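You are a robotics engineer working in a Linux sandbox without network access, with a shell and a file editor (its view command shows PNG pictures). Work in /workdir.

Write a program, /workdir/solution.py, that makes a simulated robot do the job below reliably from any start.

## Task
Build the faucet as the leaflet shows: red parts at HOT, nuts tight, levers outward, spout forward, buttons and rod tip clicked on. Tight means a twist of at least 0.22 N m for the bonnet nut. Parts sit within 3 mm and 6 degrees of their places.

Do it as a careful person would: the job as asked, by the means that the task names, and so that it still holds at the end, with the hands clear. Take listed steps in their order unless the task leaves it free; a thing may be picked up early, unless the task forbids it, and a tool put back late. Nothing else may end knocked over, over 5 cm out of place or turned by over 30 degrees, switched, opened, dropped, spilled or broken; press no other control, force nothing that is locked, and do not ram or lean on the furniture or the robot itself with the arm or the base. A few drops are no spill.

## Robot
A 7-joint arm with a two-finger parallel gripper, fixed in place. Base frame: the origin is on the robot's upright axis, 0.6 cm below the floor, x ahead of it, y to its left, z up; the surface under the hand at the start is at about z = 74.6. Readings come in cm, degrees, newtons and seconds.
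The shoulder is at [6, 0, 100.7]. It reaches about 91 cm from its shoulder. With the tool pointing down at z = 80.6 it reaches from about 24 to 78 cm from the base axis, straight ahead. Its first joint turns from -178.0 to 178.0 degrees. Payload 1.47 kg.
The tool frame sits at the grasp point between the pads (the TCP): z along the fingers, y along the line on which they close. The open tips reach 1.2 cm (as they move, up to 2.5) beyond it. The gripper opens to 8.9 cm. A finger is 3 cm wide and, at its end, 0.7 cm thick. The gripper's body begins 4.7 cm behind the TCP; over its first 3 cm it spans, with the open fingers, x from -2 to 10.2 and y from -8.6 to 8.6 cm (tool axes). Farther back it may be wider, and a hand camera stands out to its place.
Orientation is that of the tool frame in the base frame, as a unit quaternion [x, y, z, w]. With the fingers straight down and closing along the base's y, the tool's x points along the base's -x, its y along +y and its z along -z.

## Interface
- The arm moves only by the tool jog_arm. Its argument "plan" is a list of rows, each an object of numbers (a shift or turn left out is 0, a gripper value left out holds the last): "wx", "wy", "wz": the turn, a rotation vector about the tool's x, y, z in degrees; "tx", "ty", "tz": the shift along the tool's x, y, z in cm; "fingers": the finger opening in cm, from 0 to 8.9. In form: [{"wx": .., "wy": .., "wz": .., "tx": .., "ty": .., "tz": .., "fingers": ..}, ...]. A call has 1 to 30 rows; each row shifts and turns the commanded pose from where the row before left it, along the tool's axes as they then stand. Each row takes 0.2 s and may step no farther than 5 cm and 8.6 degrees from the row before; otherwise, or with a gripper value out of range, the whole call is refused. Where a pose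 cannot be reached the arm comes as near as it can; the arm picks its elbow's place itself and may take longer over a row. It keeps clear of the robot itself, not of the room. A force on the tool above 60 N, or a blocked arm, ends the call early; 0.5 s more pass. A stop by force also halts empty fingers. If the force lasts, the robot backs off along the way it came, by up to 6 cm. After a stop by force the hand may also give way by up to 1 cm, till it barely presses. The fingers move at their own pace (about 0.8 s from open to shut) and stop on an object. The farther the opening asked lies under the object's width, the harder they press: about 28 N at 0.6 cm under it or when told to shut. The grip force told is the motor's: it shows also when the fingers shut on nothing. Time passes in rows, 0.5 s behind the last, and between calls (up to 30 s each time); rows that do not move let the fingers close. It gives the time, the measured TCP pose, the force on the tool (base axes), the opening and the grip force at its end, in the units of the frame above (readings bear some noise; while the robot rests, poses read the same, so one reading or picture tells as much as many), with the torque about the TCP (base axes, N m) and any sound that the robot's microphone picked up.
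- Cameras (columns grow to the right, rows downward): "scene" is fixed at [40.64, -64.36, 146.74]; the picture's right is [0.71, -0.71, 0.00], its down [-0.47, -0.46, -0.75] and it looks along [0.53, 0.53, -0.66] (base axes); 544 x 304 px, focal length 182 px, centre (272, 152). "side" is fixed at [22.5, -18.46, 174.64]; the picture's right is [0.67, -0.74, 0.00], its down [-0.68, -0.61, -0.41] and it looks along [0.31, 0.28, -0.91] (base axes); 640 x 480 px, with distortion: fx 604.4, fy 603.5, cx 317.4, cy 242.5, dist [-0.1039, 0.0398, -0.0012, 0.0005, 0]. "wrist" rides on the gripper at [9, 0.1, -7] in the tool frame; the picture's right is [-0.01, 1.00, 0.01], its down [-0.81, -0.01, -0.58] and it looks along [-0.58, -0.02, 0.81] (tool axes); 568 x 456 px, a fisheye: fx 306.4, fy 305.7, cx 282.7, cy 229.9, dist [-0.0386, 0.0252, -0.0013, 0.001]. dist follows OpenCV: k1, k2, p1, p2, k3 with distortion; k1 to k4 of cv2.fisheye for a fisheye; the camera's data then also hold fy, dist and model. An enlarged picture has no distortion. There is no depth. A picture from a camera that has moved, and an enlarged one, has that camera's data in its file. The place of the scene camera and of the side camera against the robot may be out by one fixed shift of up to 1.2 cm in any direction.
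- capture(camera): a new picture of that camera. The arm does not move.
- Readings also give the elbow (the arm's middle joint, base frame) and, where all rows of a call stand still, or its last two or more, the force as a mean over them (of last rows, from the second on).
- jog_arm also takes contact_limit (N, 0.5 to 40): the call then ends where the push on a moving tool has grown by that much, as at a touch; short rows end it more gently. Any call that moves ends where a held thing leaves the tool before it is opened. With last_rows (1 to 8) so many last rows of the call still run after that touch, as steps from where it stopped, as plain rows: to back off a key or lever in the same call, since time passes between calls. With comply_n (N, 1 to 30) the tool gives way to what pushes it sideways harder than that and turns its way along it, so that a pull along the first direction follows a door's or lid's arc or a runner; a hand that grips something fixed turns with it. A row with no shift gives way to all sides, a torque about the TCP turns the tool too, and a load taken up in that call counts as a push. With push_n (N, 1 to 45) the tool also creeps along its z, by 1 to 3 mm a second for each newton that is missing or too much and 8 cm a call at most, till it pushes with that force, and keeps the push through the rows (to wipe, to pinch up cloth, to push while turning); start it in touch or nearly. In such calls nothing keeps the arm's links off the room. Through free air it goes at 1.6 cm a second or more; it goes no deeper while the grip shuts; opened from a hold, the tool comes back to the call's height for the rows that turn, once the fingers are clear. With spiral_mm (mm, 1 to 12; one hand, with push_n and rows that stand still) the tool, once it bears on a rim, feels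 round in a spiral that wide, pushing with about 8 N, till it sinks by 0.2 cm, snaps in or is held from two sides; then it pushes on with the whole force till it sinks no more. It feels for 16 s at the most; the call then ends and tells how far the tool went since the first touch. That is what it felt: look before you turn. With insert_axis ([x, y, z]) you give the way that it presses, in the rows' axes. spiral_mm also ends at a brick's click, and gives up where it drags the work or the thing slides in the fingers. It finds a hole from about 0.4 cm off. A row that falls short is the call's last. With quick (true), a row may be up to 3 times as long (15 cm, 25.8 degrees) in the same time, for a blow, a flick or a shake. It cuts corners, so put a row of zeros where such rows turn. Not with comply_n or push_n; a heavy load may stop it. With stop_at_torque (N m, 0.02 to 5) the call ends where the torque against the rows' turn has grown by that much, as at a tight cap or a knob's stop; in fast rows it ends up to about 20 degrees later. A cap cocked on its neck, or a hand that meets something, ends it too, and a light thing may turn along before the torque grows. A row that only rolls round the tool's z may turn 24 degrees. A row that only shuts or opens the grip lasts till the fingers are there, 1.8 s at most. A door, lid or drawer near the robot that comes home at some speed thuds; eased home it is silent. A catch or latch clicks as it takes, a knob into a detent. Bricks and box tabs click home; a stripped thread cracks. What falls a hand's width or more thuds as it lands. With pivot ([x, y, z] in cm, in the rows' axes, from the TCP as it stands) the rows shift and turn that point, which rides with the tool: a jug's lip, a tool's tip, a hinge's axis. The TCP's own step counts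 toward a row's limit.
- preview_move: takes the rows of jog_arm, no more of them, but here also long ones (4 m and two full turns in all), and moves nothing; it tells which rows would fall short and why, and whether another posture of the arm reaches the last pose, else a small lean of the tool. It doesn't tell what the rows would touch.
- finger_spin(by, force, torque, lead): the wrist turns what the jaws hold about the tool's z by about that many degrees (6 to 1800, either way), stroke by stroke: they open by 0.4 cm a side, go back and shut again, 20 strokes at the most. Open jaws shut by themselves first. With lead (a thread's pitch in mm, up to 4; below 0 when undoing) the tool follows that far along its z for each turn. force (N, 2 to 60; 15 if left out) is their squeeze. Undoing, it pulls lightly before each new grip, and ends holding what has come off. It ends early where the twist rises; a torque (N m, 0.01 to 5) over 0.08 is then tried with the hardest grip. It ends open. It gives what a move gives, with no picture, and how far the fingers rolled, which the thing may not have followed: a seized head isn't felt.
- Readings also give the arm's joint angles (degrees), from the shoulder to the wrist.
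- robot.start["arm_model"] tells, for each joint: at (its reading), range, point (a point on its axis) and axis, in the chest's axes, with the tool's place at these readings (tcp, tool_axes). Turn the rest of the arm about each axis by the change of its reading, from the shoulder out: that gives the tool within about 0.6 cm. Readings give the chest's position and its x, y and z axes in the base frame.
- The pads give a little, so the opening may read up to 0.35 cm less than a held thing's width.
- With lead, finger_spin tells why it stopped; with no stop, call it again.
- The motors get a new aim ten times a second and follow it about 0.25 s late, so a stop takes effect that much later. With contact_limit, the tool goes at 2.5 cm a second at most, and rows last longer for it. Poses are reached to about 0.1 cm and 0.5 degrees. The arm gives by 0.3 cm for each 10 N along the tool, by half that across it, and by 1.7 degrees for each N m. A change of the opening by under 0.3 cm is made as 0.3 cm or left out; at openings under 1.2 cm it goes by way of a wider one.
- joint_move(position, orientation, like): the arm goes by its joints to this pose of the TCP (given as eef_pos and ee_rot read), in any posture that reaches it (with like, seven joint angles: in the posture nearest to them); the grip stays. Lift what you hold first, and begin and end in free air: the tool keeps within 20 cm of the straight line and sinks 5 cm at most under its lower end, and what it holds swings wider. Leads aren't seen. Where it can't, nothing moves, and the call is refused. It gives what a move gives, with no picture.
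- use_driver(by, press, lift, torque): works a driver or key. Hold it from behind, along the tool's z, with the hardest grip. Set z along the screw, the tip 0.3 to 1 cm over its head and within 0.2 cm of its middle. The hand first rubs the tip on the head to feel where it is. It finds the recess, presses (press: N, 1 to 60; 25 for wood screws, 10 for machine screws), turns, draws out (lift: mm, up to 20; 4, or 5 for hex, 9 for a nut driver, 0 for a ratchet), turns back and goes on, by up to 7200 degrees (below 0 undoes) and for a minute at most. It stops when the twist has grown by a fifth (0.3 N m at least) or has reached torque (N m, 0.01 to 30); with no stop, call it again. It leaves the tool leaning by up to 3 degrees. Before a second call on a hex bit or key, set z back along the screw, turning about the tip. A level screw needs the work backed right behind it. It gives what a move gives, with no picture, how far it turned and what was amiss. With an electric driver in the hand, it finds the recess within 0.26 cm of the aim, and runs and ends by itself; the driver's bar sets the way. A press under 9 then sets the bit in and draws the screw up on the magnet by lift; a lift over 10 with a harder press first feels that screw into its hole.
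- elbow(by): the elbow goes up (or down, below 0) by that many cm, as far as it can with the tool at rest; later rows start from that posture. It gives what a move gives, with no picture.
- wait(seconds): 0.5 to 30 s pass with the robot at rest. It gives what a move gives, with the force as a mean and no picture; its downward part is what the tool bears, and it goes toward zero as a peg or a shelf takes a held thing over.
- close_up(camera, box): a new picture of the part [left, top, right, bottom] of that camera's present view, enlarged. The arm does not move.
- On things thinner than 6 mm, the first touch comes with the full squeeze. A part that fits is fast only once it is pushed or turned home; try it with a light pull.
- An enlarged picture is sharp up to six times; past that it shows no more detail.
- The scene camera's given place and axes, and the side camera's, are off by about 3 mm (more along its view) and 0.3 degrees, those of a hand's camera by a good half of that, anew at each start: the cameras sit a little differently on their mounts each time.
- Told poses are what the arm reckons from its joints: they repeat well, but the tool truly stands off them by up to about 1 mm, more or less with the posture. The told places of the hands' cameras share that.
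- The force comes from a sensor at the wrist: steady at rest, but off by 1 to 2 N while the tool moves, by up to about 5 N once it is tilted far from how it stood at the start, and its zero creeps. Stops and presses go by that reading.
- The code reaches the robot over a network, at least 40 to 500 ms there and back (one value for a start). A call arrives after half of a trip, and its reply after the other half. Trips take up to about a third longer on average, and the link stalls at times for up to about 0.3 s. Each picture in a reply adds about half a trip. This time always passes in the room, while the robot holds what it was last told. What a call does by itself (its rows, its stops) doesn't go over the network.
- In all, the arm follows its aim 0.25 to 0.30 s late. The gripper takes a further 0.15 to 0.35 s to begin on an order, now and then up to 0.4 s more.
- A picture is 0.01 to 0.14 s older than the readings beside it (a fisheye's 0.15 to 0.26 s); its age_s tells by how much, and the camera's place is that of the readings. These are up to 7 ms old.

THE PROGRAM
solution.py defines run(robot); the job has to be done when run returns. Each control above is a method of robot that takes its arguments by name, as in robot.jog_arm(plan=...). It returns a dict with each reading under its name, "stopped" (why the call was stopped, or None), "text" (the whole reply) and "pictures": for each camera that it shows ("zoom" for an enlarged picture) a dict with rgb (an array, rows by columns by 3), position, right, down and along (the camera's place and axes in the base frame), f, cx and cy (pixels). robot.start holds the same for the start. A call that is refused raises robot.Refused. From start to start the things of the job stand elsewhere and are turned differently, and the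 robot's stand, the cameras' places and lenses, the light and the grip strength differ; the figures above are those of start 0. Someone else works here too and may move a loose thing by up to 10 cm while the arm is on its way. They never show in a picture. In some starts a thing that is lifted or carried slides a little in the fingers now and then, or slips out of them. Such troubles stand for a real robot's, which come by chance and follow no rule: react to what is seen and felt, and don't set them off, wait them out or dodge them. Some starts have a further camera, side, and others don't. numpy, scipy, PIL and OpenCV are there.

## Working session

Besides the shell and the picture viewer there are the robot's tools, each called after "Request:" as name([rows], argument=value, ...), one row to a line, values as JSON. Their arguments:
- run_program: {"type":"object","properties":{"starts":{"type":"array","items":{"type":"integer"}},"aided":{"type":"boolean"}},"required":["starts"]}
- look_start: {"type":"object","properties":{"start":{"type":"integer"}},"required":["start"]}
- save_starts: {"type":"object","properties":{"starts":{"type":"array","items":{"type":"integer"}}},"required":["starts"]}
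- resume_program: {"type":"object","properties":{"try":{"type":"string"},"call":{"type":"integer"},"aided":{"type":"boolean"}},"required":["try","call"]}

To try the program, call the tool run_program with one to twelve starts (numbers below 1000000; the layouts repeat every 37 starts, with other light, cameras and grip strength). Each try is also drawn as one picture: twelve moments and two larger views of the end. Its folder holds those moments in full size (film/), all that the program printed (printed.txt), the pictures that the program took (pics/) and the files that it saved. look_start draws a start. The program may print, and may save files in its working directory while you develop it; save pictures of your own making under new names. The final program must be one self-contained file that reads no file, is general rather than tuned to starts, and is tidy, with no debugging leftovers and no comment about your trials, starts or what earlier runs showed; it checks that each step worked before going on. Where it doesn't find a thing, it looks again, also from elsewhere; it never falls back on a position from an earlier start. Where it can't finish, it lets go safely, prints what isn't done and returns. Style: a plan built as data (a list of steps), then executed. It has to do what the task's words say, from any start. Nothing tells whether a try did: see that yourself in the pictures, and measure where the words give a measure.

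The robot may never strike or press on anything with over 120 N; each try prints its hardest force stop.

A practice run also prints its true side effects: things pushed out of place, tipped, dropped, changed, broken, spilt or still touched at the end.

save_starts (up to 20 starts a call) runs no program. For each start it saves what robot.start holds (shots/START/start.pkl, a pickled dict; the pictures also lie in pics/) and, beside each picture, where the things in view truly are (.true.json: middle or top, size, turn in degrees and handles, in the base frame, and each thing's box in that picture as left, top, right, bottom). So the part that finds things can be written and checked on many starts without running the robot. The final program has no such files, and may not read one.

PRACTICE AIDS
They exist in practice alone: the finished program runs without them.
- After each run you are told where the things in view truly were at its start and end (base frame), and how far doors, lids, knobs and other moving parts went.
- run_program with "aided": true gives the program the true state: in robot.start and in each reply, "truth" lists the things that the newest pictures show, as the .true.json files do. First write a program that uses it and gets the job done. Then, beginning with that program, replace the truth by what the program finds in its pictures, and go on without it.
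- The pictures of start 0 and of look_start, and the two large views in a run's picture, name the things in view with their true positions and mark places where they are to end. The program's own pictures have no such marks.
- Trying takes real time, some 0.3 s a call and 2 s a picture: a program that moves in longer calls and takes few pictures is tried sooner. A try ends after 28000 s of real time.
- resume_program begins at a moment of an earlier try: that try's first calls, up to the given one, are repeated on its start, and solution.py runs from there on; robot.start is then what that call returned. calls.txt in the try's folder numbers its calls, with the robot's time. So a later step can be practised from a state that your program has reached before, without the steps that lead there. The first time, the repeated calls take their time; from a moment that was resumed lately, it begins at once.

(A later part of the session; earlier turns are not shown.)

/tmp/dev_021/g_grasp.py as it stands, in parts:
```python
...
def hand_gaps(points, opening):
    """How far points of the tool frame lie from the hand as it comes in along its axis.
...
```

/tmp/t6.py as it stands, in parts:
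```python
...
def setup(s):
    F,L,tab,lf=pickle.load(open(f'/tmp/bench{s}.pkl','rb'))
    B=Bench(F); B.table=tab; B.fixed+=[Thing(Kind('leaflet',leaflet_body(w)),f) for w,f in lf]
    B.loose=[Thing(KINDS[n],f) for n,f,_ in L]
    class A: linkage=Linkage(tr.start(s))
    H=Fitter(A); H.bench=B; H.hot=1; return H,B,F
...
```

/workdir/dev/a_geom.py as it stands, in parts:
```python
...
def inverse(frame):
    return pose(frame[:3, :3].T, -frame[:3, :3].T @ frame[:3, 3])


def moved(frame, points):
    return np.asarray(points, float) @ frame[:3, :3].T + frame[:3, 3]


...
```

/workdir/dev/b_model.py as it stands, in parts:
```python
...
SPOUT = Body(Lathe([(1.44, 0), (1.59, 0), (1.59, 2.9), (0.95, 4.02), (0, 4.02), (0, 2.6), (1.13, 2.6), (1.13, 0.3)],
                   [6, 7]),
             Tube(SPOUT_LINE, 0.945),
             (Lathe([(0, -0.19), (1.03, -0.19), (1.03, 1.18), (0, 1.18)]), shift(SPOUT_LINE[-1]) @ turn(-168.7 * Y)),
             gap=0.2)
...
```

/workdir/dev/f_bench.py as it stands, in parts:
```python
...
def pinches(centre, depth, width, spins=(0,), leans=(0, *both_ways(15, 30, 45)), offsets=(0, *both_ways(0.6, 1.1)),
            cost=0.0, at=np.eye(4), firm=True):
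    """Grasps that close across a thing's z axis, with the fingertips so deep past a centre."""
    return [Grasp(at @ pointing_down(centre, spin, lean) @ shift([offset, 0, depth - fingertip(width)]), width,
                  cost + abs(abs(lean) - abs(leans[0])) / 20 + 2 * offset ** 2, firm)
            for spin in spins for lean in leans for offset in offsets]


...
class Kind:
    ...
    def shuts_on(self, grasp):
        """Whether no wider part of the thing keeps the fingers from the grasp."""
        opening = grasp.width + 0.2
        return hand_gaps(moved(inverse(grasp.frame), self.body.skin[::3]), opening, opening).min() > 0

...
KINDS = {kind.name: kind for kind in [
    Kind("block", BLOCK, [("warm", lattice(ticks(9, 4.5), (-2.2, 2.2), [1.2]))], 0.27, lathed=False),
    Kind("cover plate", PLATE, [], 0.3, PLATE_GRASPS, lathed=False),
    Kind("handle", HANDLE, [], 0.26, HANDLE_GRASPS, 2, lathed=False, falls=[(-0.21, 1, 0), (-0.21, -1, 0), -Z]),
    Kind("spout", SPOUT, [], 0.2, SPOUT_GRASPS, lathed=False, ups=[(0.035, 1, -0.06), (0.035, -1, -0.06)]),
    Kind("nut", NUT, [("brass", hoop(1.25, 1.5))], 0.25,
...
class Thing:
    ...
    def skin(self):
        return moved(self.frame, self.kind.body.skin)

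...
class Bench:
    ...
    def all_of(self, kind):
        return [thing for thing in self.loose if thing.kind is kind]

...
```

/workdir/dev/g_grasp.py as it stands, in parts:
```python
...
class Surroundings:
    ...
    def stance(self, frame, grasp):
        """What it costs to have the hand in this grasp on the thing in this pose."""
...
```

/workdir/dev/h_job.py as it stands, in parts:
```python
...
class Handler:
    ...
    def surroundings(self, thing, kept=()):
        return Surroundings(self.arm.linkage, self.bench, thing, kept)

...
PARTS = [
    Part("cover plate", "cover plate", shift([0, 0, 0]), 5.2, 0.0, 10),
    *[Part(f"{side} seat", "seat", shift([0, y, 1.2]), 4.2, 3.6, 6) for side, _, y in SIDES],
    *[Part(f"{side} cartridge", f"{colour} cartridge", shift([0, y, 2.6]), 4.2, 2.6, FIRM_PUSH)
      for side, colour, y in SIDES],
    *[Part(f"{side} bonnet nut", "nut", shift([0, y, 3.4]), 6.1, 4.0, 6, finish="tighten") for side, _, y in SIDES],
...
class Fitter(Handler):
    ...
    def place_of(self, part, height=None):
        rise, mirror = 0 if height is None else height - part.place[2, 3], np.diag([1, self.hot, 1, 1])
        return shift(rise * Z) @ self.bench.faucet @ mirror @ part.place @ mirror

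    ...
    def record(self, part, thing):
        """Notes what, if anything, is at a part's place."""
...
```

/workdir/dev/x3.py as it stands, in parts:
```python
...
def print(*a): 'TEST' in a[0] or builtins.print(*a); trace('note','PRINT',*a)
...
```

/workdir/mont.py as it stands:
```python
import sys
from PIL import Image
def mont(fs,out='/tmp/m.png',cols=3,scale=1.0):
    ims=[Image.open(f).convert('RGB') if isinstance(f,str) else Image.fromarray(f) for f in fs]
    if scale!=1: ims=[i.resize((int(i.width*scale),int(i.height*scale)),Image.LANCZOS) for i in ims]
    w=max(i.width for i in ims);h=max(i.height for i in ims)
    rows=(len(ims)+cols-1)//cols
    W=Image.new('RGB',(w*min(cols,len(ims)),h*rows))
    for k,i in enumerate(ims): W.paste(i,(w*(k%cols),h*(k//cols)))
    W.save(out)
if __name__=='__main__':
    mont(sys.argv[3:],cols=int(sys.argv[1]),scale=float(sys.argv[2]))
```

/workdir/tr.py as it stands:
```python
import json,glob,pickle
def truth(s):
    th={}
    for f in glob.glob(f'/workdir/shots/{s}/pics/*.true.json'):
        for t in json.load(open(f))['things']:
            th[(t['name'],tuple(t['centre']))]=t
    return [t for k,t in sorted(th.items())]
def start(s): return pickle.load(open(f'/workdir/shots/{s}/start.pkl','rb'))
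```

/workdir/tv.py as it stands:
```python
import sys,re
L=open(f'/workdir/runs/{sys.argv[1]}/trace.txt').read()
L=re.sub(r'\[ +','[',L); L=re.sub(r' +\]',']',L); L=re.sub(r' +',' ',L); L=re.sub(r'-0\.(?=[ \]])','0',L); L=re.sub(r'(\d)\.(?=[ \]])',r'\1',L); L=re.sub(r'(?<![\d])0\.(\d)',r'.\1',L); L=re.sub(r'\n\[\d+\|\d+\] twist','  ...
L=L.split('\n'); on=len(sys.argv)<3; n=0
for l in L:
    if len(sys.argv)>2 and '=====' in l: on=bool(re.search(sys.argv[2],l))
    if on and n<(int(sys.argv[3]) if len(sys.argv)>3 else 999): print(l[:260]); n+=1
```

Request:
run_program(starts=[37,39,42,44,46,47])

```text
start 37: the program ran to its end; ended at 1661 s after 1280 calls; force stops 0; side effects: none; picture: runs/025_start37/film.png
truly, at the start (base frame, cm): cover plate middle [38.1, 8.5, 75.5], turned -82.0 degrees; valve seat middle [29.9, 18.7, 75.3], turned -37.0 degrees; hot cartridge middle [49.2, -2.5, 77.0], turned -77.0 degrees; faucet handle middle [60.7, 11.8, 77.8], turned 87.0 degrees; valve seat middle [42.2, 38.9, 75.3], turned -45.0 degrees; cold cartridge middle [30.4, -1.2, 77.0], turned 158.0 degrees; faucet handle middle [57.3, 25.5, 77.8], turned 98.0 degrees; spout ring middle [53.3, 40.6, 75.1], turned -180.0 degrees; spout middle [58.4, -23.1, 76.4], turned 59.0 degrees; lift rod middle [60.3, -13.9, 79.4], turned -73.0 degrees; bonnet nut middle [55.0, -11.7, 75.4], turned 31.0 degrees; hot index button middle [49.5, 35.7, 75.4], turned -88.0 degrees; bonnet nut middle [46.2, -15.9, 75.4], turned 176.0 degrees; cold index button middle [34.2, -5.5, 75.4], turned -28.0 degrees; lift rod tip middle [41.9, -7.5, 75.5], turned -19.0 degrees; parts block middle [61.6, -12.6, 76.5], turned -104.0 degrees
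truly, at the end (base frame, cm): cover plate middle [48.3, 11.6, 78.5], turned -87.0 degrees; valve seat middle [47.2, 16.6, 79.5], turned -61.0 degrees; hot cartridge middle [47.2, 16.6, 82.6], turned -60.0 degrees; faucet handle middle [48.0, 3.8, 82.6], turned -86.0 degrees; valve seat middle [47.8, 6.4, 79.5], turned -102.0 degrees; cold cartridge middle [47.8, 6.4, 82.6], turned 161.0 degrees; faucet handle middle [47.1, 19.2, 82.7], turned 93.0 degrees; spout ring middle [47.6, 11.5, 79.9], turned 137.0 degrees; spout middle [43.5, 11.4, 86.4], turned -89.0 degrees; lift rod middle [50.1, 11.6, 81.2], turned -55.0 degrees; bonnet nut middle [47.3, 16.6, 81.8], turned 46.0 degrees; hot index button middle [47.2, 16.6, 85.9], turned -96.0 degrees; bonnet nut middle [47.8, 6.4, 81.8], turned -133.0 degrees; cold index button middle [47.8, 6.3, 85.9], turned -40.0 degrees; lift rod tip middle [50.1, 11.6, 84.7], turned 28.0 degrees; parts block middle [61.6, -12.6, 76.5], turned -104.0 degrees
done

start 39: the program ran to its end; ended at 2053 s after 1413 calls; force stops 0; side effects: none; picture: runs/025_start39/film.png
truly, at the start (base frame, cm): cover plate middle [26.0, 38.3, 73.9], turned -60.0 degrees; valve seat middle [15.0, 51.0, 73.7], turned -1.0 degrees; hot cartridge middle [53.3, 52.8, 75.4], turned -156.0 degrees; faucet handle middle [20.0, 78.3, 76.2], turned 160.0 degrees; valve seat middle [6.6, 55.9, 73.7], turned 130.0 degrees; cold cartridge middle [40.2, 55.0, 75.4], turned -10.0 degrees; faucet handle middle [33.8, 64.4, 76.2], turned 17.0 degrees; spout ring middle [8.9, 50.6, 73.5], turned 74.0 degrees; spout middle [59.9, 26.1, 74.3], turned 19.0 degrees; lift rod middle [56.0, 36.0, 77.8], turned 108.0 degrees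; bonnet nut middle [40.3, 25.0, 73.8], turned -178.0 degrees; hot index button middle [48.1, 22.7, 73.8], turned -20.0 degrees; bonnet nut middle [43.4, 28.8, 73.8], turned -29.0 degrees; cold index button middle [35.8, 20.0, 73.8], turned -103.0 degrees; lift rod tip middle [0.0, 59.0, 73.9], turned -1.0 degrees; parts block middle [51.6, 37.1, 74.9], turned -19.0 degrees
truly, at the end (base frame, cm): cover plate middle [30.0, 49.3, 76.9], turned -41.0 degrees; valve seat middle [25.7, 52.0, 77.9], turned 19.0 degrees; hot cartridge middle [25.7, 52.0, 81.1], turned -46.0 degrees; faucet handle middle [35.4, 43.7, 81.0], turned -40.0 degrees; valve seat middle [33.5, 45.4, 77.9], turned 117.0 degrees; cold cartridge middle [33.4, 45.4, 81.1], turned -6.0 degrees; faucet handle middle [23.7, 53.6, 81.0], turned 142.0 degrees; spout ring middle [29.6, 48.7, 78.3], turned 65.0 degrees; spout middle [27.0, 45.6, 84.8], turned -41.0 degrees; lift rod middle [31.3, 50.7, 79.6], turned 128.0 degrees; bonnet nut middle [33.5, 45.4, 80.2], turned 156.0 degrees; hot index button middle [25.6, 52.0, 84.4], turned 30.0 degrees; bonnet nut middle [25.7, 52.0, 80.2], turned -73.0 degrees; cold index button middle [33.5, 45.3, 84.4], turned -114.0 degrees; lift rod tip middle [31.3, 50.7, 83.1], turned 18.0 degrees; parts block middle [51.6, 37.1, 74.9], turned -19.0 degrees
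done

start 42: the program ran to its end; ended at 1904 s after 1307 calls; force stops 0; side effects: none; picture: runs/025_start42/film.png
truly, at the start (base frame, cm): cover plate middle [18.2, 36.7, 75.6], turned -77.0 degrees; valve seat middle [44.3, 26.3, 75.4], turned 65.0 degrees; hot cartridge middle [42.1, 52.7, 77.0], turned 129.0 degrees; faucet handle middle [6.9, 62.6, 77.8], turned -127.0 degrees; valve seat middle [36.7, 54.7, 75.4], turned -144.0 degrees; cold cartridge middle [44.5, 8.8, 77.0], turned -161.0 degrees; faucet handle middle [24.0, 65.9, 77.8], turned 115.0 degrees; spout ring middle [27.4, 31.3, 75.1], turned -89.0 degrees; spout middle [79.1, 37.4, 76.0], turned 8.0 degrees; lift rod middle [59.2, 25.2, 79.5], turned -4.0 degrees; bonnet nut middle [25.9, 51.8, 75.5], turned -97.0 degrees; hot index button middle [45.2, 16.0, 75.5], turned -20.0 degrees; bonnet nut middle [11.8, 51.1, 75.5], turned 17.0 degrees; cold index button middle [11.9, 75.6, 75.5], turned -128.0 degrees; lift rod tip middle [45.7, 32.8, 75.6], turned 61.0 degrees
truly, at the end (base frame, cm): cover plate middle [36.6, 42.7, 78.6], turned -39.0 degrees; valve seat middle [40.2, 39.0, 79.6], turned 86.0 degrees; faucet handle middle [42.2, 37.3, 82.7], turned -40.0 degrees; valve seat middle [32.3, 45.4, 79.6], turned -77.0 degrees; cold cartridge middle [40.2, 39.0, 82.7], turned -124.0 degrees; faucet handle middle [30.3, 47.1, 82.7], turned 140.0 degrees; spout ring middle [36.3, 42.2, 79.9], turned -129.0 degrees; spout middle [33.7, 39.0, 86.4], turned -39.0 degrees; lift rod middle [37.9, 44.2, 81.3], turned 16.0 degrees; bonnet nut middle [32.3, 45.4, 81.9], turned -121.0 degrees; hot index button middle [32.3, 45.5, 86.0], turned 61.0 degrees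; bonnet nut middle [40.2, 39.0, 81.9], turned 20.0 degrees; cold index button middle [40.2, 39.0, 86.0], turned 148.0 degrees; lift rod tip middle [37.9, 44.2, 84.8], turned 139.0 degrees; parts block middle [60.7, 27.4, 76.5], turned -77.0 degrees
done

start 44: the program ran to its end; ended at 2093 s after 1325 calls; force stops 0; side effects: none; picture: runs/025_start44/film.png
truly, at the start (base frame, cm): cover plate middle [32.8, 31.5, 75.0], turned -98.0 degrees; valve seat middle [20.7, 46.5, 74.8], turned -21.0 degrees; hot cartridge middle [64.9, 29.6, 77.7], turned 54.0 degrees; faucet handle middle [25.5, 59.6, 77.3], turned -130.0 degrees; valve seat middle [46.5, 22.6, 74.8], turned -59.0 degrees; cold cartridge middle [58.5, 16.4, 76.5], turned -56.0 degrees; faucet handle middle [41.3, 50.0, 77.3], turned -133.0 degrees; spout ring middle [59.6, 52.1, 74.6], turned -25.0 degrees; spout middle [82.2, 24.6, 75.5], turned 100.0 degrees; lift rod middle [65.0, 27.3, 78.9], turned -21.0 degrees; bonnet nut middle [49.5, 15.7, 74.9], turned -48.0 degrees; hot index button middle [28.2, 49.5, 74.9], turned -107.0 degrees; bonnet nut middle [18.7, 51.4, 74.9], turned -99.0 degrees; cold index button middle [10.5, 51.8, 74.9], turned 46.0 degrees; lift rod tip middle [49.8, 28.5, 75.0], turned -166.0 degrees; parts block middle [66.5, 29.8, 76.0], turned -56.0 degrees
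truly, at the end (base frame, cm): cover plate middle [41.3, 42.5, 78.0], turned -45.0 degrees; valve seat middle [37.3, 45.5, 79.0], turned -42.0 degrees; hot cartridge middle [37.3, 45.5, 82.2], turned 24.0 degrees; faucet handle middle [25.5, 59.6, 77.3], turned -130.0 degrees; cold cartridge middle [44.5, 38.4, 82.2], turned -26.0 degrees; faucet handle middle [68.3, 5.3, 77.3], turned 179.0 degrees; spout ring middle [40.9, 42.0, 79.4], turned -28.0 degrees; spout middle [36.9, 41.4, 85.9], turned -81.0 degrees; lift rod middle [42.7, 43.8, 80.7], turned -6.0 degrees; bonnet nut middle [44.5, 38.4, 81.3], turned -55.0 degrees; hot index button middle [28.2, 49.5, 74.9], turned -107.0 degrees; bonnet nut middle [37.3, 45.5, 81.3], turned -105.0 degrees; cold index button middle [10.5, 51.8, 74.9], turned 46.0 degrees; lift rod tip middle [42.7, 43.8, 84.3], turned -166.0 degrees
COLD seat: the seat is no longer where it was
spout: the fingers met something on the way to it
spout: the fingers met something on the way to it
spout: the fingers met something on the way to it
FAILED no spout was found

start 46: the program ran to its end; ended at 1888 s after 1606 calls; force stops 0; side effects: none; picture: runs/025_start46/film.png
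truly, at the start (base frame, cm): cover plate middle [32.6, 33.6, 74.8], turned 144.0 degrees; valve seat middle [43.3, 31.5, 74.6], turned -66.0 degrees; hot cartridge middle [38.1, 21.9, 76.3], turned -123.0 degrees; faucet handle middle [24.5, 77.6, 77.0], turned -171.0 degrees; valve seat middle [56.2, 30.1, 74.6], turned -154.0 degrees; cold cartridge middle [39.8, 57.7, 76.3], turned 161.0 degrees; faucet handle middle [11.9, 69.5, 77.0], turned -125.0 degrees; spout ring middle [43.9, 25.3, 74.3], turned -162.0 degrees; spout middle [68.0, 18.9, 75.2], turned -118.0 degrees; lift rod middle [70.7, 27.0, 78.7], turned 50.0 degrees; bonnet nut middle [29.0, 51.0, 74.7], turned -33.0 degrees; hot index button middle [50.7, 30.0, 74.7], turned -119.0 degrees; bonnet nut middle [13.3, 59.3, 74.7], turned -120.0 degrees; cold index button middle [26.3, 44.6, 74.7], turned -165.0 degrees; lift rod tip middle [22.9, 47.6, 74.8], turned -126.0 degrees
truly, at the end (base frame, cm): cover plate middle [42.2, 45.3, 77.8], turned -46.0 degrees; valve seat middle [38.2, 48.6, 78.8], turned -92.0 degrees; hot cartridge middle [38.3, 48.6, 81.9], turned -94.0 degrees; faucet handle middle [24.5, 77.6, 77.0], turned -171.0 degrees; valve seat middle [45.3, 41.2, 78.8], turned -146.0 degrees; cold cartridge middle [45.3, 41.2, 81.9], turned 143.0 degrees; faucet handle middle [11.9, 69.5, 77.0], turned -125.0 degrees; spout ring middle [43.9, 25.3, 74.3], turned -162.0 degrees; spout middle [68.0, 18.9, 75.2], turned -118.0 degrees; lift rod middle [70.7, 27.0, 78.7], turned 50.0 degrees; bonnet nut middle [38.2, 48.6, 81.1], turned -152.0 degrees; hot index button middle [50.7, 30.0, 74.7], turned -119.0 degrees; bonnet nut middle [45.3, 41.2, 81.1], turned 166.0 degrees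; cold index button middle [26.3, 44.6, 74.7], turned -165.0 degrees; lift rod tip middle [22.9, 47.6, 74.8], turned -126.0 degrees; parts block middle [71.1, 30.3, 75.8], turned -51.0 degrees
lift rod: the arm can't get there
lift rod: the arm can't get there
lift rod: the arm can't get there
lift rod: the arm can't get there
lift rod: the fingers can't get at the rod
lift rod: the fingers can't get at the rod
lift rod: the fingers can't get at the rod
lift rod: the fingers can't get at the rod
lift rod: the fingers can't get at the rod
lift rod: the fingers can't get at the rod
lift rod: the fingers can't get at the rod
lift rod: the fingers can't get at the rod
lift rod: the fingers can't get at the rod
lift rod: the fingers can't get at the rod
lift rod: the fingers can't get at the rod
lift rod: the fingers can't get at the rod
lift rod: the fingers can't get at the rod
lift rod: the fingers can't get at the rod
lift rod: the arm can't get there
lift rod: the arm can't get there
FAILED the lift rod could not be fitted

start 47: the program ran to its end; ended at 1641 s after 1367 calls; force stops 0; side effects: none; picture: runs/025_start47/film.png
truly, at the start (base frame, cm): cover plate middle [48.3, -7.4, 74.6], turned 80.0 degrees; valve seat middle [56.9, 18.5, 74.4], turned 16.0 degrees; hot cartridge middle [74.6, -10.1, 76.0], turned 54.0 degrees; faucet handle middle [67.4, -1.0, 76.8], turned 171.0 degrees; valve seat middle [61.7, 17.8, 74.4], turned -159.0 degrees; cold cartridge middle [76.7, -30.9, 76.0], turned 4.0 degrees; faucet handle middle [74.2, 14.7, 76.8], turned 44.0 degrees; spout ring middle [44.8, -35.4, 74.1], turned 128.0 degrees; spout middle [60.3, -59.9, 75.0], turned -154.0 degrees; lift rod middle [63.6, -41.6, 78.5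], turned -124.0 degrees; bonnet nut middle [53.0, -30.1, 74.5], turned 168.0 degrees; hot index button middle [53.4, 12.2, 74.5], turned -137.0 degrees; bonnet nut middle [45.0, -29.5, 74.5], turned 110.0 degrees; cold index button middle [42.7, -18.0, 74.5], turned -93.0 degrees; lift rod tip middle [53.4, 19.8, 74.6], turned 69.0 degrees
truly, at the end (base frame, cm): cover plate middle [60.3, -6.7, 77.6], turned -95.0 degrees; valve seat middle [59.2, -11.8, 78.6], turned -12.0 degrees; hot cartridge middle [60.1, -1.6, 81.7], turned 64.0 degrees; faucet handle middle [59.0, -14.3, 81.7], turned -93.0 degrees; valve seat middle [60.1, -1.6, 78.6], turned -174.0 degrees; cold cartridge middle [59.2, -11.8, 81.7], turned 29.0 degrees; faucet handle middle [60.2, 1.0, 81.7], turned 86.0 degrees; spout ring middle [59.6, -6.7, 78.9], turned 168.0 degrees; spout middle [55.6, -6.4, 85.4], turned -95.0 degrees; lift rod middle [62.2, -6.9, 80.3], turned -100.0 degrees; bonnet nut middle [60.0, -1.6, 80.9], turned -145.0 degrees; hot index button middle [60.1, -1.6, 85.0], turned -111.0 degrees; bonnet nut middle [59.2, -11.8, 80.9], turned 178.0 degrees; cold index button middle [59.2, -11.9, 85.0], turned -98.0 degrees; lift rod tip middle [62.2, -6.9, 83.8], turned 64.0 degrees; parts block middle [63.9, -37.3, 75.5], turned -109.0 degrees
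done
```

```bash
cd /workdir; python3 tv.py 025_start44 '11 spout' | cut -c1-170 | head -50; python3 tv.py 025_start46 'lift rod' | cut -c1-170 | head -12
```

```text
[120|903] ===== 11 spout 1448.0 1339 69
[122|913] take spout sc.35 s0 @[16.9 -41.4 -1.7] cost 5.7+1.0+2.0 lean67 to[-7 -33 -1] []
[123|919] sighted spout d[-.03 .04 .03] .57 
[124|923] sighted spout d[-.01 -.03 .02] .55 
[125|942] hold kept[.07 .14 .07][-.3 -.3 .9] .54 slid[.05 .1 .11][-.2 -.5 .8] .53
[127|961] take spout sc.45 s0 @[-4.2 -26.1 -1.7] cost 1.3+.5+3.1 lean52 to[0 0 3] []
[128|967] sighted spout d[-.03 0 .02] .51 
[129|971] sighted spout d[.02 .02 -.05] .46 
[130|990] hold kept[-.04 -.02 .02][.4 -.4 -.8] .51 slid[-.02 -.02 -.02][.3 0 -.8] .51
[131|992] host posts d[.04 -.02 0] .59
[131|1007] sunk left .05 at[.09 -.06 2.75] F[-2 -2 12]
[133|1022] inspect d[-.06 0 -.34][-.2 .3 -14.6] .26 col1.00
[133|1022] straighten
[133|1022] take spout sc.00 s1 @[-3.7 1 8.4] cost .0+.0+.0 lean0 to[0 0 2] []
[133|1026] ! jog_arm stopped in row 8: the force on the tool changed by as much as was asked; the commanded pose now lies on the ro [1.2 0 .2] w 3.52
[133|1026] PRINT spout: the fingers met something on the way to it
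[138|1052] inspect d[-.05 .01 -.25][-.2 .4 -14.2] .25 col1.00
[138|1052] straighten
[138|1052] take spout sc.00 s1 @[-3.7 1 8.5] cost .0+.0+.0 lean0 to[0 0 2] []
[138|1056] ! jog_arm stopped in row 8: the force on the tool changed by as much as was asked; the commanded pose now lies on the ro [.7 -.5 .1] w 3.52
[138|1056] PRINT spout: the fingers met something on the way to it
[143|1082] inspect d[-.01 .02 -.31][0 -.1 -14.3] .22 col1.00
[143|1082] inspect d[.07 0 -.3][-.1 -1.7 -14.4] .30 col1.00
[143|1082] straighten
[143|1082] take spout sc.00 s0 @[-3.8 1 8.3] cost .0+.0+.0 lean0 to[0 0 2] []
[143|1086] ! jog_arm stopped in row 8: the force on the tool changed by as much as was asked; the commanded pose now lies on the ro [.9 -.2 -.3] w 3.47
[143|1086] PRINT spout: the fingers met something on the way to it
[148|1112] inspect d[-.06 .05 -.29][-.1 0 -16.1] .24 col1.00
[148|1112] inspect d[-.05 -.23 -.28][-5 -.3 -15.1] .26 col1.00
[148|1112] search 0 spout
[151|1125] search 1 spout
[169|1213] search 2 spout
[172|1228] search 3 spout
[189|1309] search 4 spout
[192|1324] search 5 spout
[192|1324] PRINT FAILED no spout was found

[83|652] ===== 8 lift rod 880.1 903 60
[85|661] take rod sc.49 s0 @[8.7 -33 1.8] cost .0+.0+.0 lean0 to[3 0 0] []
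[85|661] PRINT lift rod: the arm can't get there
[90|685] take rod sc.47 s0 @[8.7 -32.9 1.8] cost .0+.0+.0 lean0 to[3 0 0] []
[90|685] PRINT lift rod: the arm can't get there
[93|700] search 0 rod
[96|714] search 1 rod
[113|795] search 2 rod
[118|818] take rod sc.49 s0 @[8.7 -33 1.8] cost .0+.0+.0 lean0 to[3 0 0] []
[118|818] PRINT lift rod: the arm can't get there
[123|842] take rod sc.47 s0 @[8.7 -33 1.8] cost .0+.0+.0 lean0 to[3 0 0] []
[123|842] PRINT lift rod: the arm can't get there
```

```bash
cd /workdir && for s in 37 39 42 47; do echo "# $s"; python3 tv.py 025_start$s | grep -E "take (spout|rod) sc|PRINT|search|reseat|straighten|thud|spiral|stopped|\['" | cut -c1-130; done
```

```text
# 37
[85|625] take rod sc.50 s0 @[11.4 -26 1.8] cost .0+.0+.0 lean0 to[3 0 0] []
[111|827] take spout sc.38 s0 @[9.2 -35.1 -1.2] cost .0+1.0+.3 lean90 to[-6 -55 -1] []
[116|865] take spout sc.35 s0 @[-2.2 -49.7 -1.7] cost 1.3+.5+3.2 lean52 to[0 0 3] []
[166|1280] PRINT done
# 39
[92|692] take rod sc.47 s0 @[7.5 -28.3 1.8] cost .0+.0+.0 lean0 to[3 0 0] []
[118|891] take spout sc.46 s0 @[2.7 -37.8 -1.7] cost .0+.1+.2 lean90 to[2 32 -1] []
[123|934] take spout sc.47 s0 @[-4.2 34.4 -1.7] cost 1.3+.3+3.7 lean52 to[0 0 3] []
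[129|995] straighten
[129|995] take spout sc.00 s0 @[-3.9 .5 8.6] cost .0+.0+.0 lean0 to[0 0 3] []
[139|1081] straighten
[180|1413] PRINT done
# 42
[85|608] take rod sc.52 s0 @[1.4 -28.5 1.8] cost .0+.0+.0 lean0 to[3 0 0] []
[111|807] take spout sc.39 s1 @[23.3 -36.1 -1.8] cost 8.5+.0+.4 lean127 to[-1 -49 -1] []
[116|849] take spout sc.38 s1 @[-6.2 -53.9 -1.7] cost 1.3+.4+3.3 lean52 to[0 0 3] []
[138|1055] straighten
[168|1307] PRINT done
# 47
[90|668] take rod sc.54 s0 @[6.8 -34.4 1.8] cost .8+.0+.4 lean15 to[3 0 0] []
[116|869] take spout sc.33 s1 @[5.1 -52.9 -1.8] cost 7.8+1.8+1.9 lean106 to[-3 -25 -1] []
[121|925] take spout sc.33 s1 @[-9 -29.8 -2.1] cost 1.3+2.0+3.5 lean52 to[0 0 3] []
[127|985] straighten
[127|985] take spout sc.00 s0 @[-3.8 -1.2 8.6] cost .0+.0+.0 lean0 to[0 0 3] []
[173|1367] PRINT done
```

```bash
cd /workdir && python3 tv.py 025_start39 '11 spout|handle|final' | grep -vE "sighted|hold|host" | cut -c1-130; ./py - <<'E'
exec(open('/tmp/t6.py').read().split("if __name__")[0])
H,B,F=setup(7)
for p in PARTS:
    k=KINDS[p.kind]; t=B.all_of(k)[0]
    if p.kind=='spout':
        S=H.surroundings(t); goal=H.place_of(p,p.release)
        for g in k.firm_grasps:
            s=S.stance(goal,g)
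            if s.cost<99: print(f'{g.cost:.1f} {s.cost:.1f} op{s.opening:.1f} z{g.frame[:3,2]} x{g.frame[:3,0]} at{moved(g.frame,1.85*Z)}',[b.kind.name for b in s.blockers])
        break
    B.loose.remove(t); t.frame=H.place_of(p); H.record(p,t)
E
```

```text
[116|883] ===== 11 spout 1343.2 1291 74
[118|891] take spout sc.46 s0 @[2.7 -37.8 -1.7] cost .0+.1+.2 lean90 to[2 32 -1] []
[123|934] take spout sc.47 s0 @[-4.2 34.4 -1.7] cost 1.3+.3+3.7 lean52 to[0 0 3] []
[127|980] sunk left .02 at[.02 -.02 2.72] F[-1 -2 14]
[129|995] inspect d[-.1 .08 -.14][.3 -.1 -6.3] .37 col1.00
[129|995] straighten
[129|995] take spout sc.00 s0 @[-3.9 .5 8.6] cost .0+.0+.0 lean0 to[0 0 3] []
[131|1012] inspect d[-.19 .08 -.11][.2 -.5 .2] .48 col1.00
[131|1013] ===== 12 HOT handle 1526.4 1455 80
[133|1022] take handle sc.57 s0 @[14.6 7.1 .1] cost 1.2+.8+.7 lean15 to[0 5 2] []
[137|1066] sunk left -.03 at[-.03 5.12 1.87] F[-1 -4 17]
[139|1081] inspect d[-.03 .04 .18][.3 .6 -4.6] .47 col1.00
[139|1081] straighten
[139|1081] take handle sc.00 s0 @[.2 7.6 5.2] cost .8+.7+.7 lean15 to[0 5 2] []
[141|1105] inspect d[.02 .03 .15][.2 .1 .3] .39 col1.00
[141|1106] ===== 13 COLD handle 1653.8 1586 83
[143|1116] take handle sc.53 s0 @[16.2 26.5 .2] cost 2.8+.4+.5 lean45 to[-5 -46 -3] []
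[148|1170] take handle sc.55 s0 @[-3.5 -48.2 .2] cost .8+.6+.8 lean15 to[0 -5 2] []
[152|1215] sunk left .03 at[.04 -5.04 1.93] F[-3 -4 18]
[154|1230] inspect d[-.03 -.08 .06][-.5 .2 1.2] .44 col1.00
[172|1376] ===== 16 final 2005.4 1937 91
[174|1384] inspect d[0 .03 .03][0 -.1 0] .73 col1.00
[174|1385] ===== 17 final 2016.9 1946 92
[176|1393] inspect d[-.16 .01 -.03][-.1 -.9 .1] .48 col1.00
[176|1394] ===== 18 final 2027.0 1953 93
[178|1402] inspect d[.02 .06 .06][0 .6 .8] .48 col1.00
[178|1403] ===== 19 final 2040.3 1963 94
[180|1411] inspect d[-.06 -.04 -.01][-.2 .4 .6] .42 col1.00
[180|1413] PRINT done

1.3 3.6 op2.4 z[ 0.     0.788 -0.616] x[0.    0.616 0.788] at[-0.    -0.492  6.169] []
1.3 3.3 op2.4 z[ 0.    -0.788 -0.616] x[ 0.     0.616 -0.788] at[0.    0.492 6.169] []
1.3 3.6 op2.4 z[-0.    -0.788 -0.616] x[ 0.    -0.616  0.788] at[-0.     0.492  6.169] []
1.3 3.3 op2.4 z[-0.     0.788 -0.616] x[ 0.    -0.616 -0.788] at[ 0.    -0.492  6.169] []
1.7 2.7 op2.9 z[ 0.     0.695 -0.719] x[0.    0.719 0.695] at[-0.    -0.575  6.244] []
1.7 2.4 op2.9 z[ 0.    -0.695 -0.719] x[ 0.     0.719 -0.695] at[0.    0.575 6.244] []
1.7 2.7 op2.9 z[-0.    -0.695 -0.719] x[ 0.    -0.719  0.695] at[-0.     0.575  6.244] []
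1.7 2.4 op2.9 z[-0.     0.695 -0.719] x[ 0.    -0.719 -0.695] at[ 0.    -0.575  6.244] []
```

```bash
cd /workdir && grep -n -A6 "^SPOUT_GRASPS" /tmp/dev_021/f_bench.py; grep -n -A28 "def stance" /tmp/dev_021/g_grasp.py | grep -n -E "own|play"; ./py - <<'E'
from dv import *
for z in (5.5,5.9,6.3):
  for dep in (0.4,0.65):
    for g in pinches(z*Z,dep,1.9,(90,),(90,75,105),(0,.8,-.8)):
        own=moved(inverse(g.frame),SPOUT.skin[::3])
        print(z,dep,g.frame[:3,2].round(2),moved(g.frame,1.85*Z).round(1),KINDS['spout'].shuts_on(g),[round(hand_gaps(own,o,o).min(),2) for o in (2.1,2.4,2.9,3.5)])
E
```

```text
53:SPOUT_GRASPS = (pinches(6.8 * Z, 0.65, 1.9, (90, -90), both_ways(52, 44, 60, 68), both_ways(0.8))
54-                + pinches(5.9 * Z, 0.65, 1.9, (90, -90), both_ways(90, 75, 105, 120, 135), (0, *both_ways(0.8)))
55-                + pinches([-4, 0, 11.16], 0.9, 1.9, (0, 180), [0], [0]))
56-for station in (25, 55, 85, 115, 145):
57-    on_bend = shift([-4, 0, 7.16]) @ turn(-station * Y)
58-    SPOUT_GRASPS += pinches(3.8 * X, 0.65, 2.3, (90, -90), both_ways(90), [0], 1 + station / 100, on_bend)
59-    SPOUT_GRASPS += pinches(3.95 * X, 0.5, 2.0, (90, -90), both_ways(62, 118, 48, 132), both_ways(1.0), 3, on_bend)
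10:57-        points, owners, own = points[near], self.owners[near], moved(inverse(grasp.frame), self.body.skin[::3])
12:59-        for play in (0.25, 0.5, 0.8):
13:60-            opening = grasp.width + 2 * play
15:62-            np.minimum.at(gaps, owners, hand_gaps(points, opening))
19:66-            least = min(gaps[~cleared].min(), hand_gaps(own, opening).min())
20:67-            cost = 4 * ramp(least, self.ROOMY, self.TOUCH) ** 2 + self.BLOCKER * cleared.sum() + 0.8 - play
5.5 0.4 [ 0.  1. -0.] [-0.  -0.2  5.5] True [np.float64(0.14), np.float64(0.24), np.float64(0.45), np.float64(0.73)]
5.5 0.4 [ 0.  1. -0.] [-0.  -0.2  6.3] True [np.float64(0.09), np.float64(0.23), np.float64(0.47), np.float64(0.77)]
5.5 0.4 [ 0.  1. -0.] [-0.  -0.2  4.7] False [np.float64(0.0), np.float64(0.02), np.float64(0.21), np.float64(0.37)]
5.5 0.4 [ 0.    0.97 -0.26] [-0.  -0.2  5.6] True [np.float64(0.14), np.float64(0.25), np.float64(0.47), np.float64(0.76)]
5.5 0.4 [ 0.    0.97 -0.26] [-0.  -0.   6.3] True [np.float64(0.07), np.float64(0.22), np.float64(0.47), np.float64(0.76)]
5.5 0.4 [ 0.    0.97 -0.26] [-0.  -0.4  4.8] False [np.float64(0.0), np.float64(0.07), np.float64(0.24), np.float64(0.4)]
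5.5 0.4 [0.   0.97 0.26] [-0.  -0.2  5.4] True [np.float64(0.08), np.float64(0.2), np.float64(0.44), np.float64(0.7)]
5.5 0.4 [0.   0.97 0.26] [-0.  -0.4  6.2] True [np.float64(0.14), np.float64(0.28), np.float64(0.51), np.float64(0.8)]
5.5 0.4 [0.   0.97 0.26] [-0.  -0.   4.7] False [np.float64(0.0), np.float64(0.0), np.float64(0.01), np.float64(0.31)]
5.5 0.65 [ 0.  1. -0.] [0.  0.  5.5] True [np.float64(0.14), np.float64(0.24), np.float64(0.45), np.float64(0.73)]
5.5 0.65 [ 0.  1. -0.] [0.  0.  6.3] True [np.float64(0.09), np.float64(0.23), np.float64(0.47), np.float64(0.76)]
5.5 0.65 [ 0.  1. -0.] [0.  0.  4.7] False [np.float64(0.0), np.float64(0.02), np.float64(0.21), np.float64(0.37)]
5.5 0.65 [ 0.    0.97 -0.26] [0.  0.  5.5] True [np.float64(0.12), np.float64(0.21), np.float64(0.44), np.float64(0.71)]
5.5 0.65 [ 0.    0.97 -0.26] [0.  0.2 6.3] True [np.float64(0.07), np.float64(0.22), np.float64(0.47), np.float64(0.76)]
5.5 0.65 [ 0.    0.97 -0.26] [-0.  -0.2  4.7] False [np.float64(0.0), np.float64(0.07), np.float64(0.24), np.float64(0.39)]
5.5 0.65 [0.   0.97 0.26] [0.  0.  5.5] True [np.float64(0.08), np.float64(0.2), np.float64(0.44), np.float64(0.7)]
5.5 0.65 [0.   0.97 0.26] [-0.  -0.2  6.3] True [np.float64(0.08), np.float64(0.22), np.float64(0.47), np.float64(0.77)]
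5.5 0.65 [0.   0.97 0.26] [0.  0.2 4.7] False [np.float64(0.0), np.float64(0.0), np.float64(0.01), np.float64(0.31)]
5.9 0.4 [ 0.  1. -0.] [-0.  -0.2  5.9] True [np.float64(0.14), np.float64(0.29), np.float64(0.54), np.float64(0.84)]
5.9 0.4 [ 0.  1. -0.] [-0.  -0.2  6.7] True [np.float64(0.05), np.float64(0.13), np.float64(0.36), np.float64(0.63)]
5.9 0.4 [ 0.  1. -0.] [-0.  -0.2  5.1] True [np.float64(0.02), np.float64(0.05), np.float64(0.27), np.float64(0.57)]
5.9 0.4 [ 0.    0.97 -0.26] [-0.  -0.2  6. ] True [np.float64(0.14), np.float64(0.28), np.float64(0.53), np.float64(0.83)]
5.9 0.4 [ 0.    0.97 -0.26] [-0.  -0.   6.7] True [np.float64(0.02), np.float64(0.11), np.float64(0.29), np.float64(0.58)]
5.9 0.4 [ 0.    0.97 -0.26] [-0.  -0.4  5.2] True [np.float64(0.09), np.float64(0.13), np.float64(0.36), np.float64(0.66)]
5.9 0.4 [0.   0.97 0.26] [-0.  -0.2  5.8] True [np.float64(0.14), np.float64(0.29), np.float64(0.54), np.float64(0.84)]
5.9 0.4 [0.   0.97 0.26] [-0.  -0.4  6.6] True [np.float64(0.09), np.float64(0.23), np.float64(0.44), np.float64(0.68)]
5.9 0.4 [0.   0.97 0.26] [-0.  -0.   5.1] False [np.float64(0.0), np.float64(0.02), np.float64(0.27), np.float64(0.5)]
5.9 0.65 [ 0.  1. -0.] [0.  0.  5.9] True [np.float64(0.13), np.float64(0.28), np.float64(0.53), np.float64(0.83)]
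5.9 0.65 [ 0.  1. -0.] [0.  0.  6.7] True [np.float64(0.02), np.float64(0.12), np.float64(0.36), np.float64(0.63)]
5.9 0.65 [ 0.  1. -0.] [0.  0.  5.1] True [np.float64(0.02), np.float64(0.05), np.float64(0.27), np.float64(0.57)]
5.9 0.65 [ 0.    0.97 -0.26] [0.  0.  5.9] True [np.float64(0.14), np.float64(0.28), np.float64(0.53), np.float64(0.83)]
5.9 0.65 [ 0.    0.97 -0.26] [0.  0.2 6.7] True [np.float64(0.02), np.float64(0.11), np.float64(0.29), np.float64(0.58)]
5.9 0.65 [ 0.    0.97 -0.26] [-0.  -0.2  5.1] True [np.float64(0.03), np.float64(0.13), np.float64(0.36), np.float64(0.66)]
5.9 0.65 [0.   0.97 0.26] [0.  0.  5.9] True [np.float64(0.14), np.float64(0.29), np.float64(0.54), np.float64(0.84)]
5.9 0.65 [0.   0.97 0.26] [-0.  -0.2  6.7] True [np.float64(0.07), np.float64(0.22), np.float64(0.37), np.float64(0.62)]
5.9 0.65 [0.   0.97 0.26] [0.  0.2 5.1] False [np.float64(0.0), np.float64(0.02), np.float64(0.27), np.float64(0.5)]
6.3 0.4 [ 0.  1. -0.] [-0.  -0.2  6.3] True [np.float64(0.09), np.float64(0.23), np.float64(0.47), np.float64(0.77)]
6.3 0.4 [ 0.  1. -0.] [-0.  -0.2  7.1] False [np.float64(0.0), np.float64(0.02), np.float64(0.27), np.float64(0.57)]
6.3 0.4 [ 0.  1. -0.] [-0.  -0.2  5.5] True [np.float64(0.14), np.float64(0.24), np.float64(0.45), np.float64(0.73)]
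6.3 0.4 [ 0.    0.97 -0.26] [-0.  -0.2  6.4] True [np.float64(0.07), np.float64(0.22), np.float64(0.47), np.float64(0.77)]
6.3 0.4 [ 0.    0.97 -0.26] [-0.  -0.   7.1] False [np.float64(0.0), np.float64(0.02), np.float64(0.27), np.float64(0.45)]
6.3 0.4 [ 0.    0.97 -0.26] [-0.  -0.4  5.6] True [np.float64(0.14), np.float64(0.29), np.float64(0.54), np.float64(0.82)]
6.3 0.4 [0.   0.97 0.26] [-0.  -0.2  6.2] True [np.float64(0.1), np.float64(0.23), np.float64(0.47), np.float64(0.77)]
6.3 0.4 [0.   0.97 0.26] [-0.  -0.4  7. ] True [np.float64(0.07), np.float64(0.12), np.float64(0.3), np.float64(0.6)]
6.3 0.4 [0.   0.97 0.26] [-0.  -0.   5.5] True [np.float64(0.06), np.float64(0.19), np.float64(0.42), np.float64(0.69)]
6.3 0.65 [ 0.  1. -0.] [0.  0.  6.3] True [np.float64(0.09), np.float64(0.23), np.float64(0.47), np.float64(0.76)]
6.3 0.65 [ 0.  1. -0.] [0.  0.  7.1] False [np.float64(0.0), np.float64(0.02), np.float64(0.27), np.float64(0.57)]
6.3 0.65 [ 0.  1. -0.] [0.  0.  5.5] True [np.float64(0.14), np.float64(0.24), np.float64(0.45), np.float64(0.73)]
6.3 0.65 [ 0.    0.97 -0.26] [0.  0.  6.3] True [np.float64(0.07), np.float64(0.22), np.float64(0.47), np.float64(0.77)]
6.3 0.65 [ 0.    0.97 -0.26] [0.  0.2 7.1] False [np.float64(0.0), np.float64(0.02), np.float64(0.27), np.float64(0.45)]
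6.3 0.65 [ 0.    0.97 -0.26] [-0.  -0.2  5.5] True [np.float64(0.13), np.float64(0.22), np.float64(0.45), np.float64(0.75)]
6.3 0.65 [0.   0.97 0.26] [0.  0.  6.3] True [np.float64(0.1), np.float64(0.23), np.float64(0.47), np.float64(0.77)]
6.3 0.65 [0.   0.97 0.26] [-0.  -0.2  7.1] False [np.float64(0.0), np.float64(0.02), np.float64(0.27), np.float64(0.57)]
6.3 0.65 [0.   0.97 0.26] [0.  0.2 5.5] True [np.float64(0.06), np.float64(0.19), np.float64(0.42), np.float64(0.69)]
```

```bash
cd /workdir && for r in 021_start4 021_start8 022_start3 025_start37 025_start42 025_start47; do python3 tv.py $r '1[01] spout [0-9]' | grep -E "take|sunk|inspect.* \.[3-9]. col" | cut -c1-110; echo; done
```

```text
[139|884] take spout sc.40 @[4.6 -27.4 -1.7] cost 2.1+.2+.3 lean90 to[0 0 3] []
[143|923] sunk left -.02 at[-.03 .02 2.68] F[-5 -3 17]
[145|938] inspect d[-.14 .03 -.07][.1 -1.1 .2] .45 col1.00

[138|906] take spout sc.41 @[-5.9 -47.1 -1.7] cost 1.6+.1+.0 lean90 to[0 0 3] []
[142|944] sunk left .07 at[.03 -.02 2.77] F[-1 0 16]
[144|959] inspect d[-.13 -.06 -.05][-.2 -1 -.1] .46 col1.00

[234|1403] take spout sc.29 s0 @[5.3 -27.9 -1.4] cost 1.3+1.2+5.1 lean90 to[0 0 3] []
[242|1458] take spout sc.38 s0 @[-.1 37.4 -1.7] cost 1.3+.1+5.1 lean90 to[0 0 3] []
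[246|1491] sunk left -.03 at[.06 -.1 2.67] F[-2 0 18]
[248|1507] inspect d[-.12 -.02 -.05][.3 -.5 -6.6] .42 col1.00
[248|1507] take spout sc.00 s0 @[-3.9 .4 8.7] cost .0+.0+.0 lean0 to[0 0 3] []
[250|1526] inspect d[-.13 .02 -.07][0 -.6 .5] .42 col1.00

[111|827] take spout sc.38 s0 @[9.2 -35.1 -1.2] cost .0+1.0+.3 lean90 to[-6 -55 -1] []
[116|865] take spout sc.35 s0 @[-2.2 -49.7 -1.7] cost 1.3+.5+3.2 lean52 to[0 0 3] []
[120|911] sunk left .08 at[.1 -.06 2.78] F[-2 0 18]
[122|927] inspect d[-.12 .11 -.05][.2 -.7 -.8] .43 col1.00

[111|807] take spout sc.39 s1 @[23.3 -36.1 -1.8] cost 8.5+.0+.4 lean127 to[-1 -49 -1] []
[116|849] take spout sc.38 s1 @[-6.2 -53.9 -1.7] cost 1.3+.4+3.3 lean52 to[0 0 3] []
[120|891] sunk left .05 at[.1 0 2.75] F[0 -1 14]
[122|905] inspect d[-.11 -.02 -.06][-.2 -1.1 .5] .44 col1.00

[116|869] take spout sc.33 s1 @[5.1 -52.9 -1.8] cost 7.8+1.8+1.9 lean106 to[-3 -25 -1] []
[121|925] take spout sc.33 s1 @[-9 -29.8 -2.1] cost 1.3+2.0+3.5 lean52 to[0 0 3] []
[125|970] sunk left .08 at[.07 -.02 2.78] F[-3 -2 15]
[127|985] inspect d[-.15 -.13 -.07][.2 -.5 15.6] .44 col1.00
[127|985] take spout sc.00 s0 @[-3.8 -1.2 8.6] cost .0+.0+.0 lean0 to[0 0 3] []
[129|1004] inspect d[-.15 -.04 -.05][0 -.6 -.4] .42 col1.00
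```

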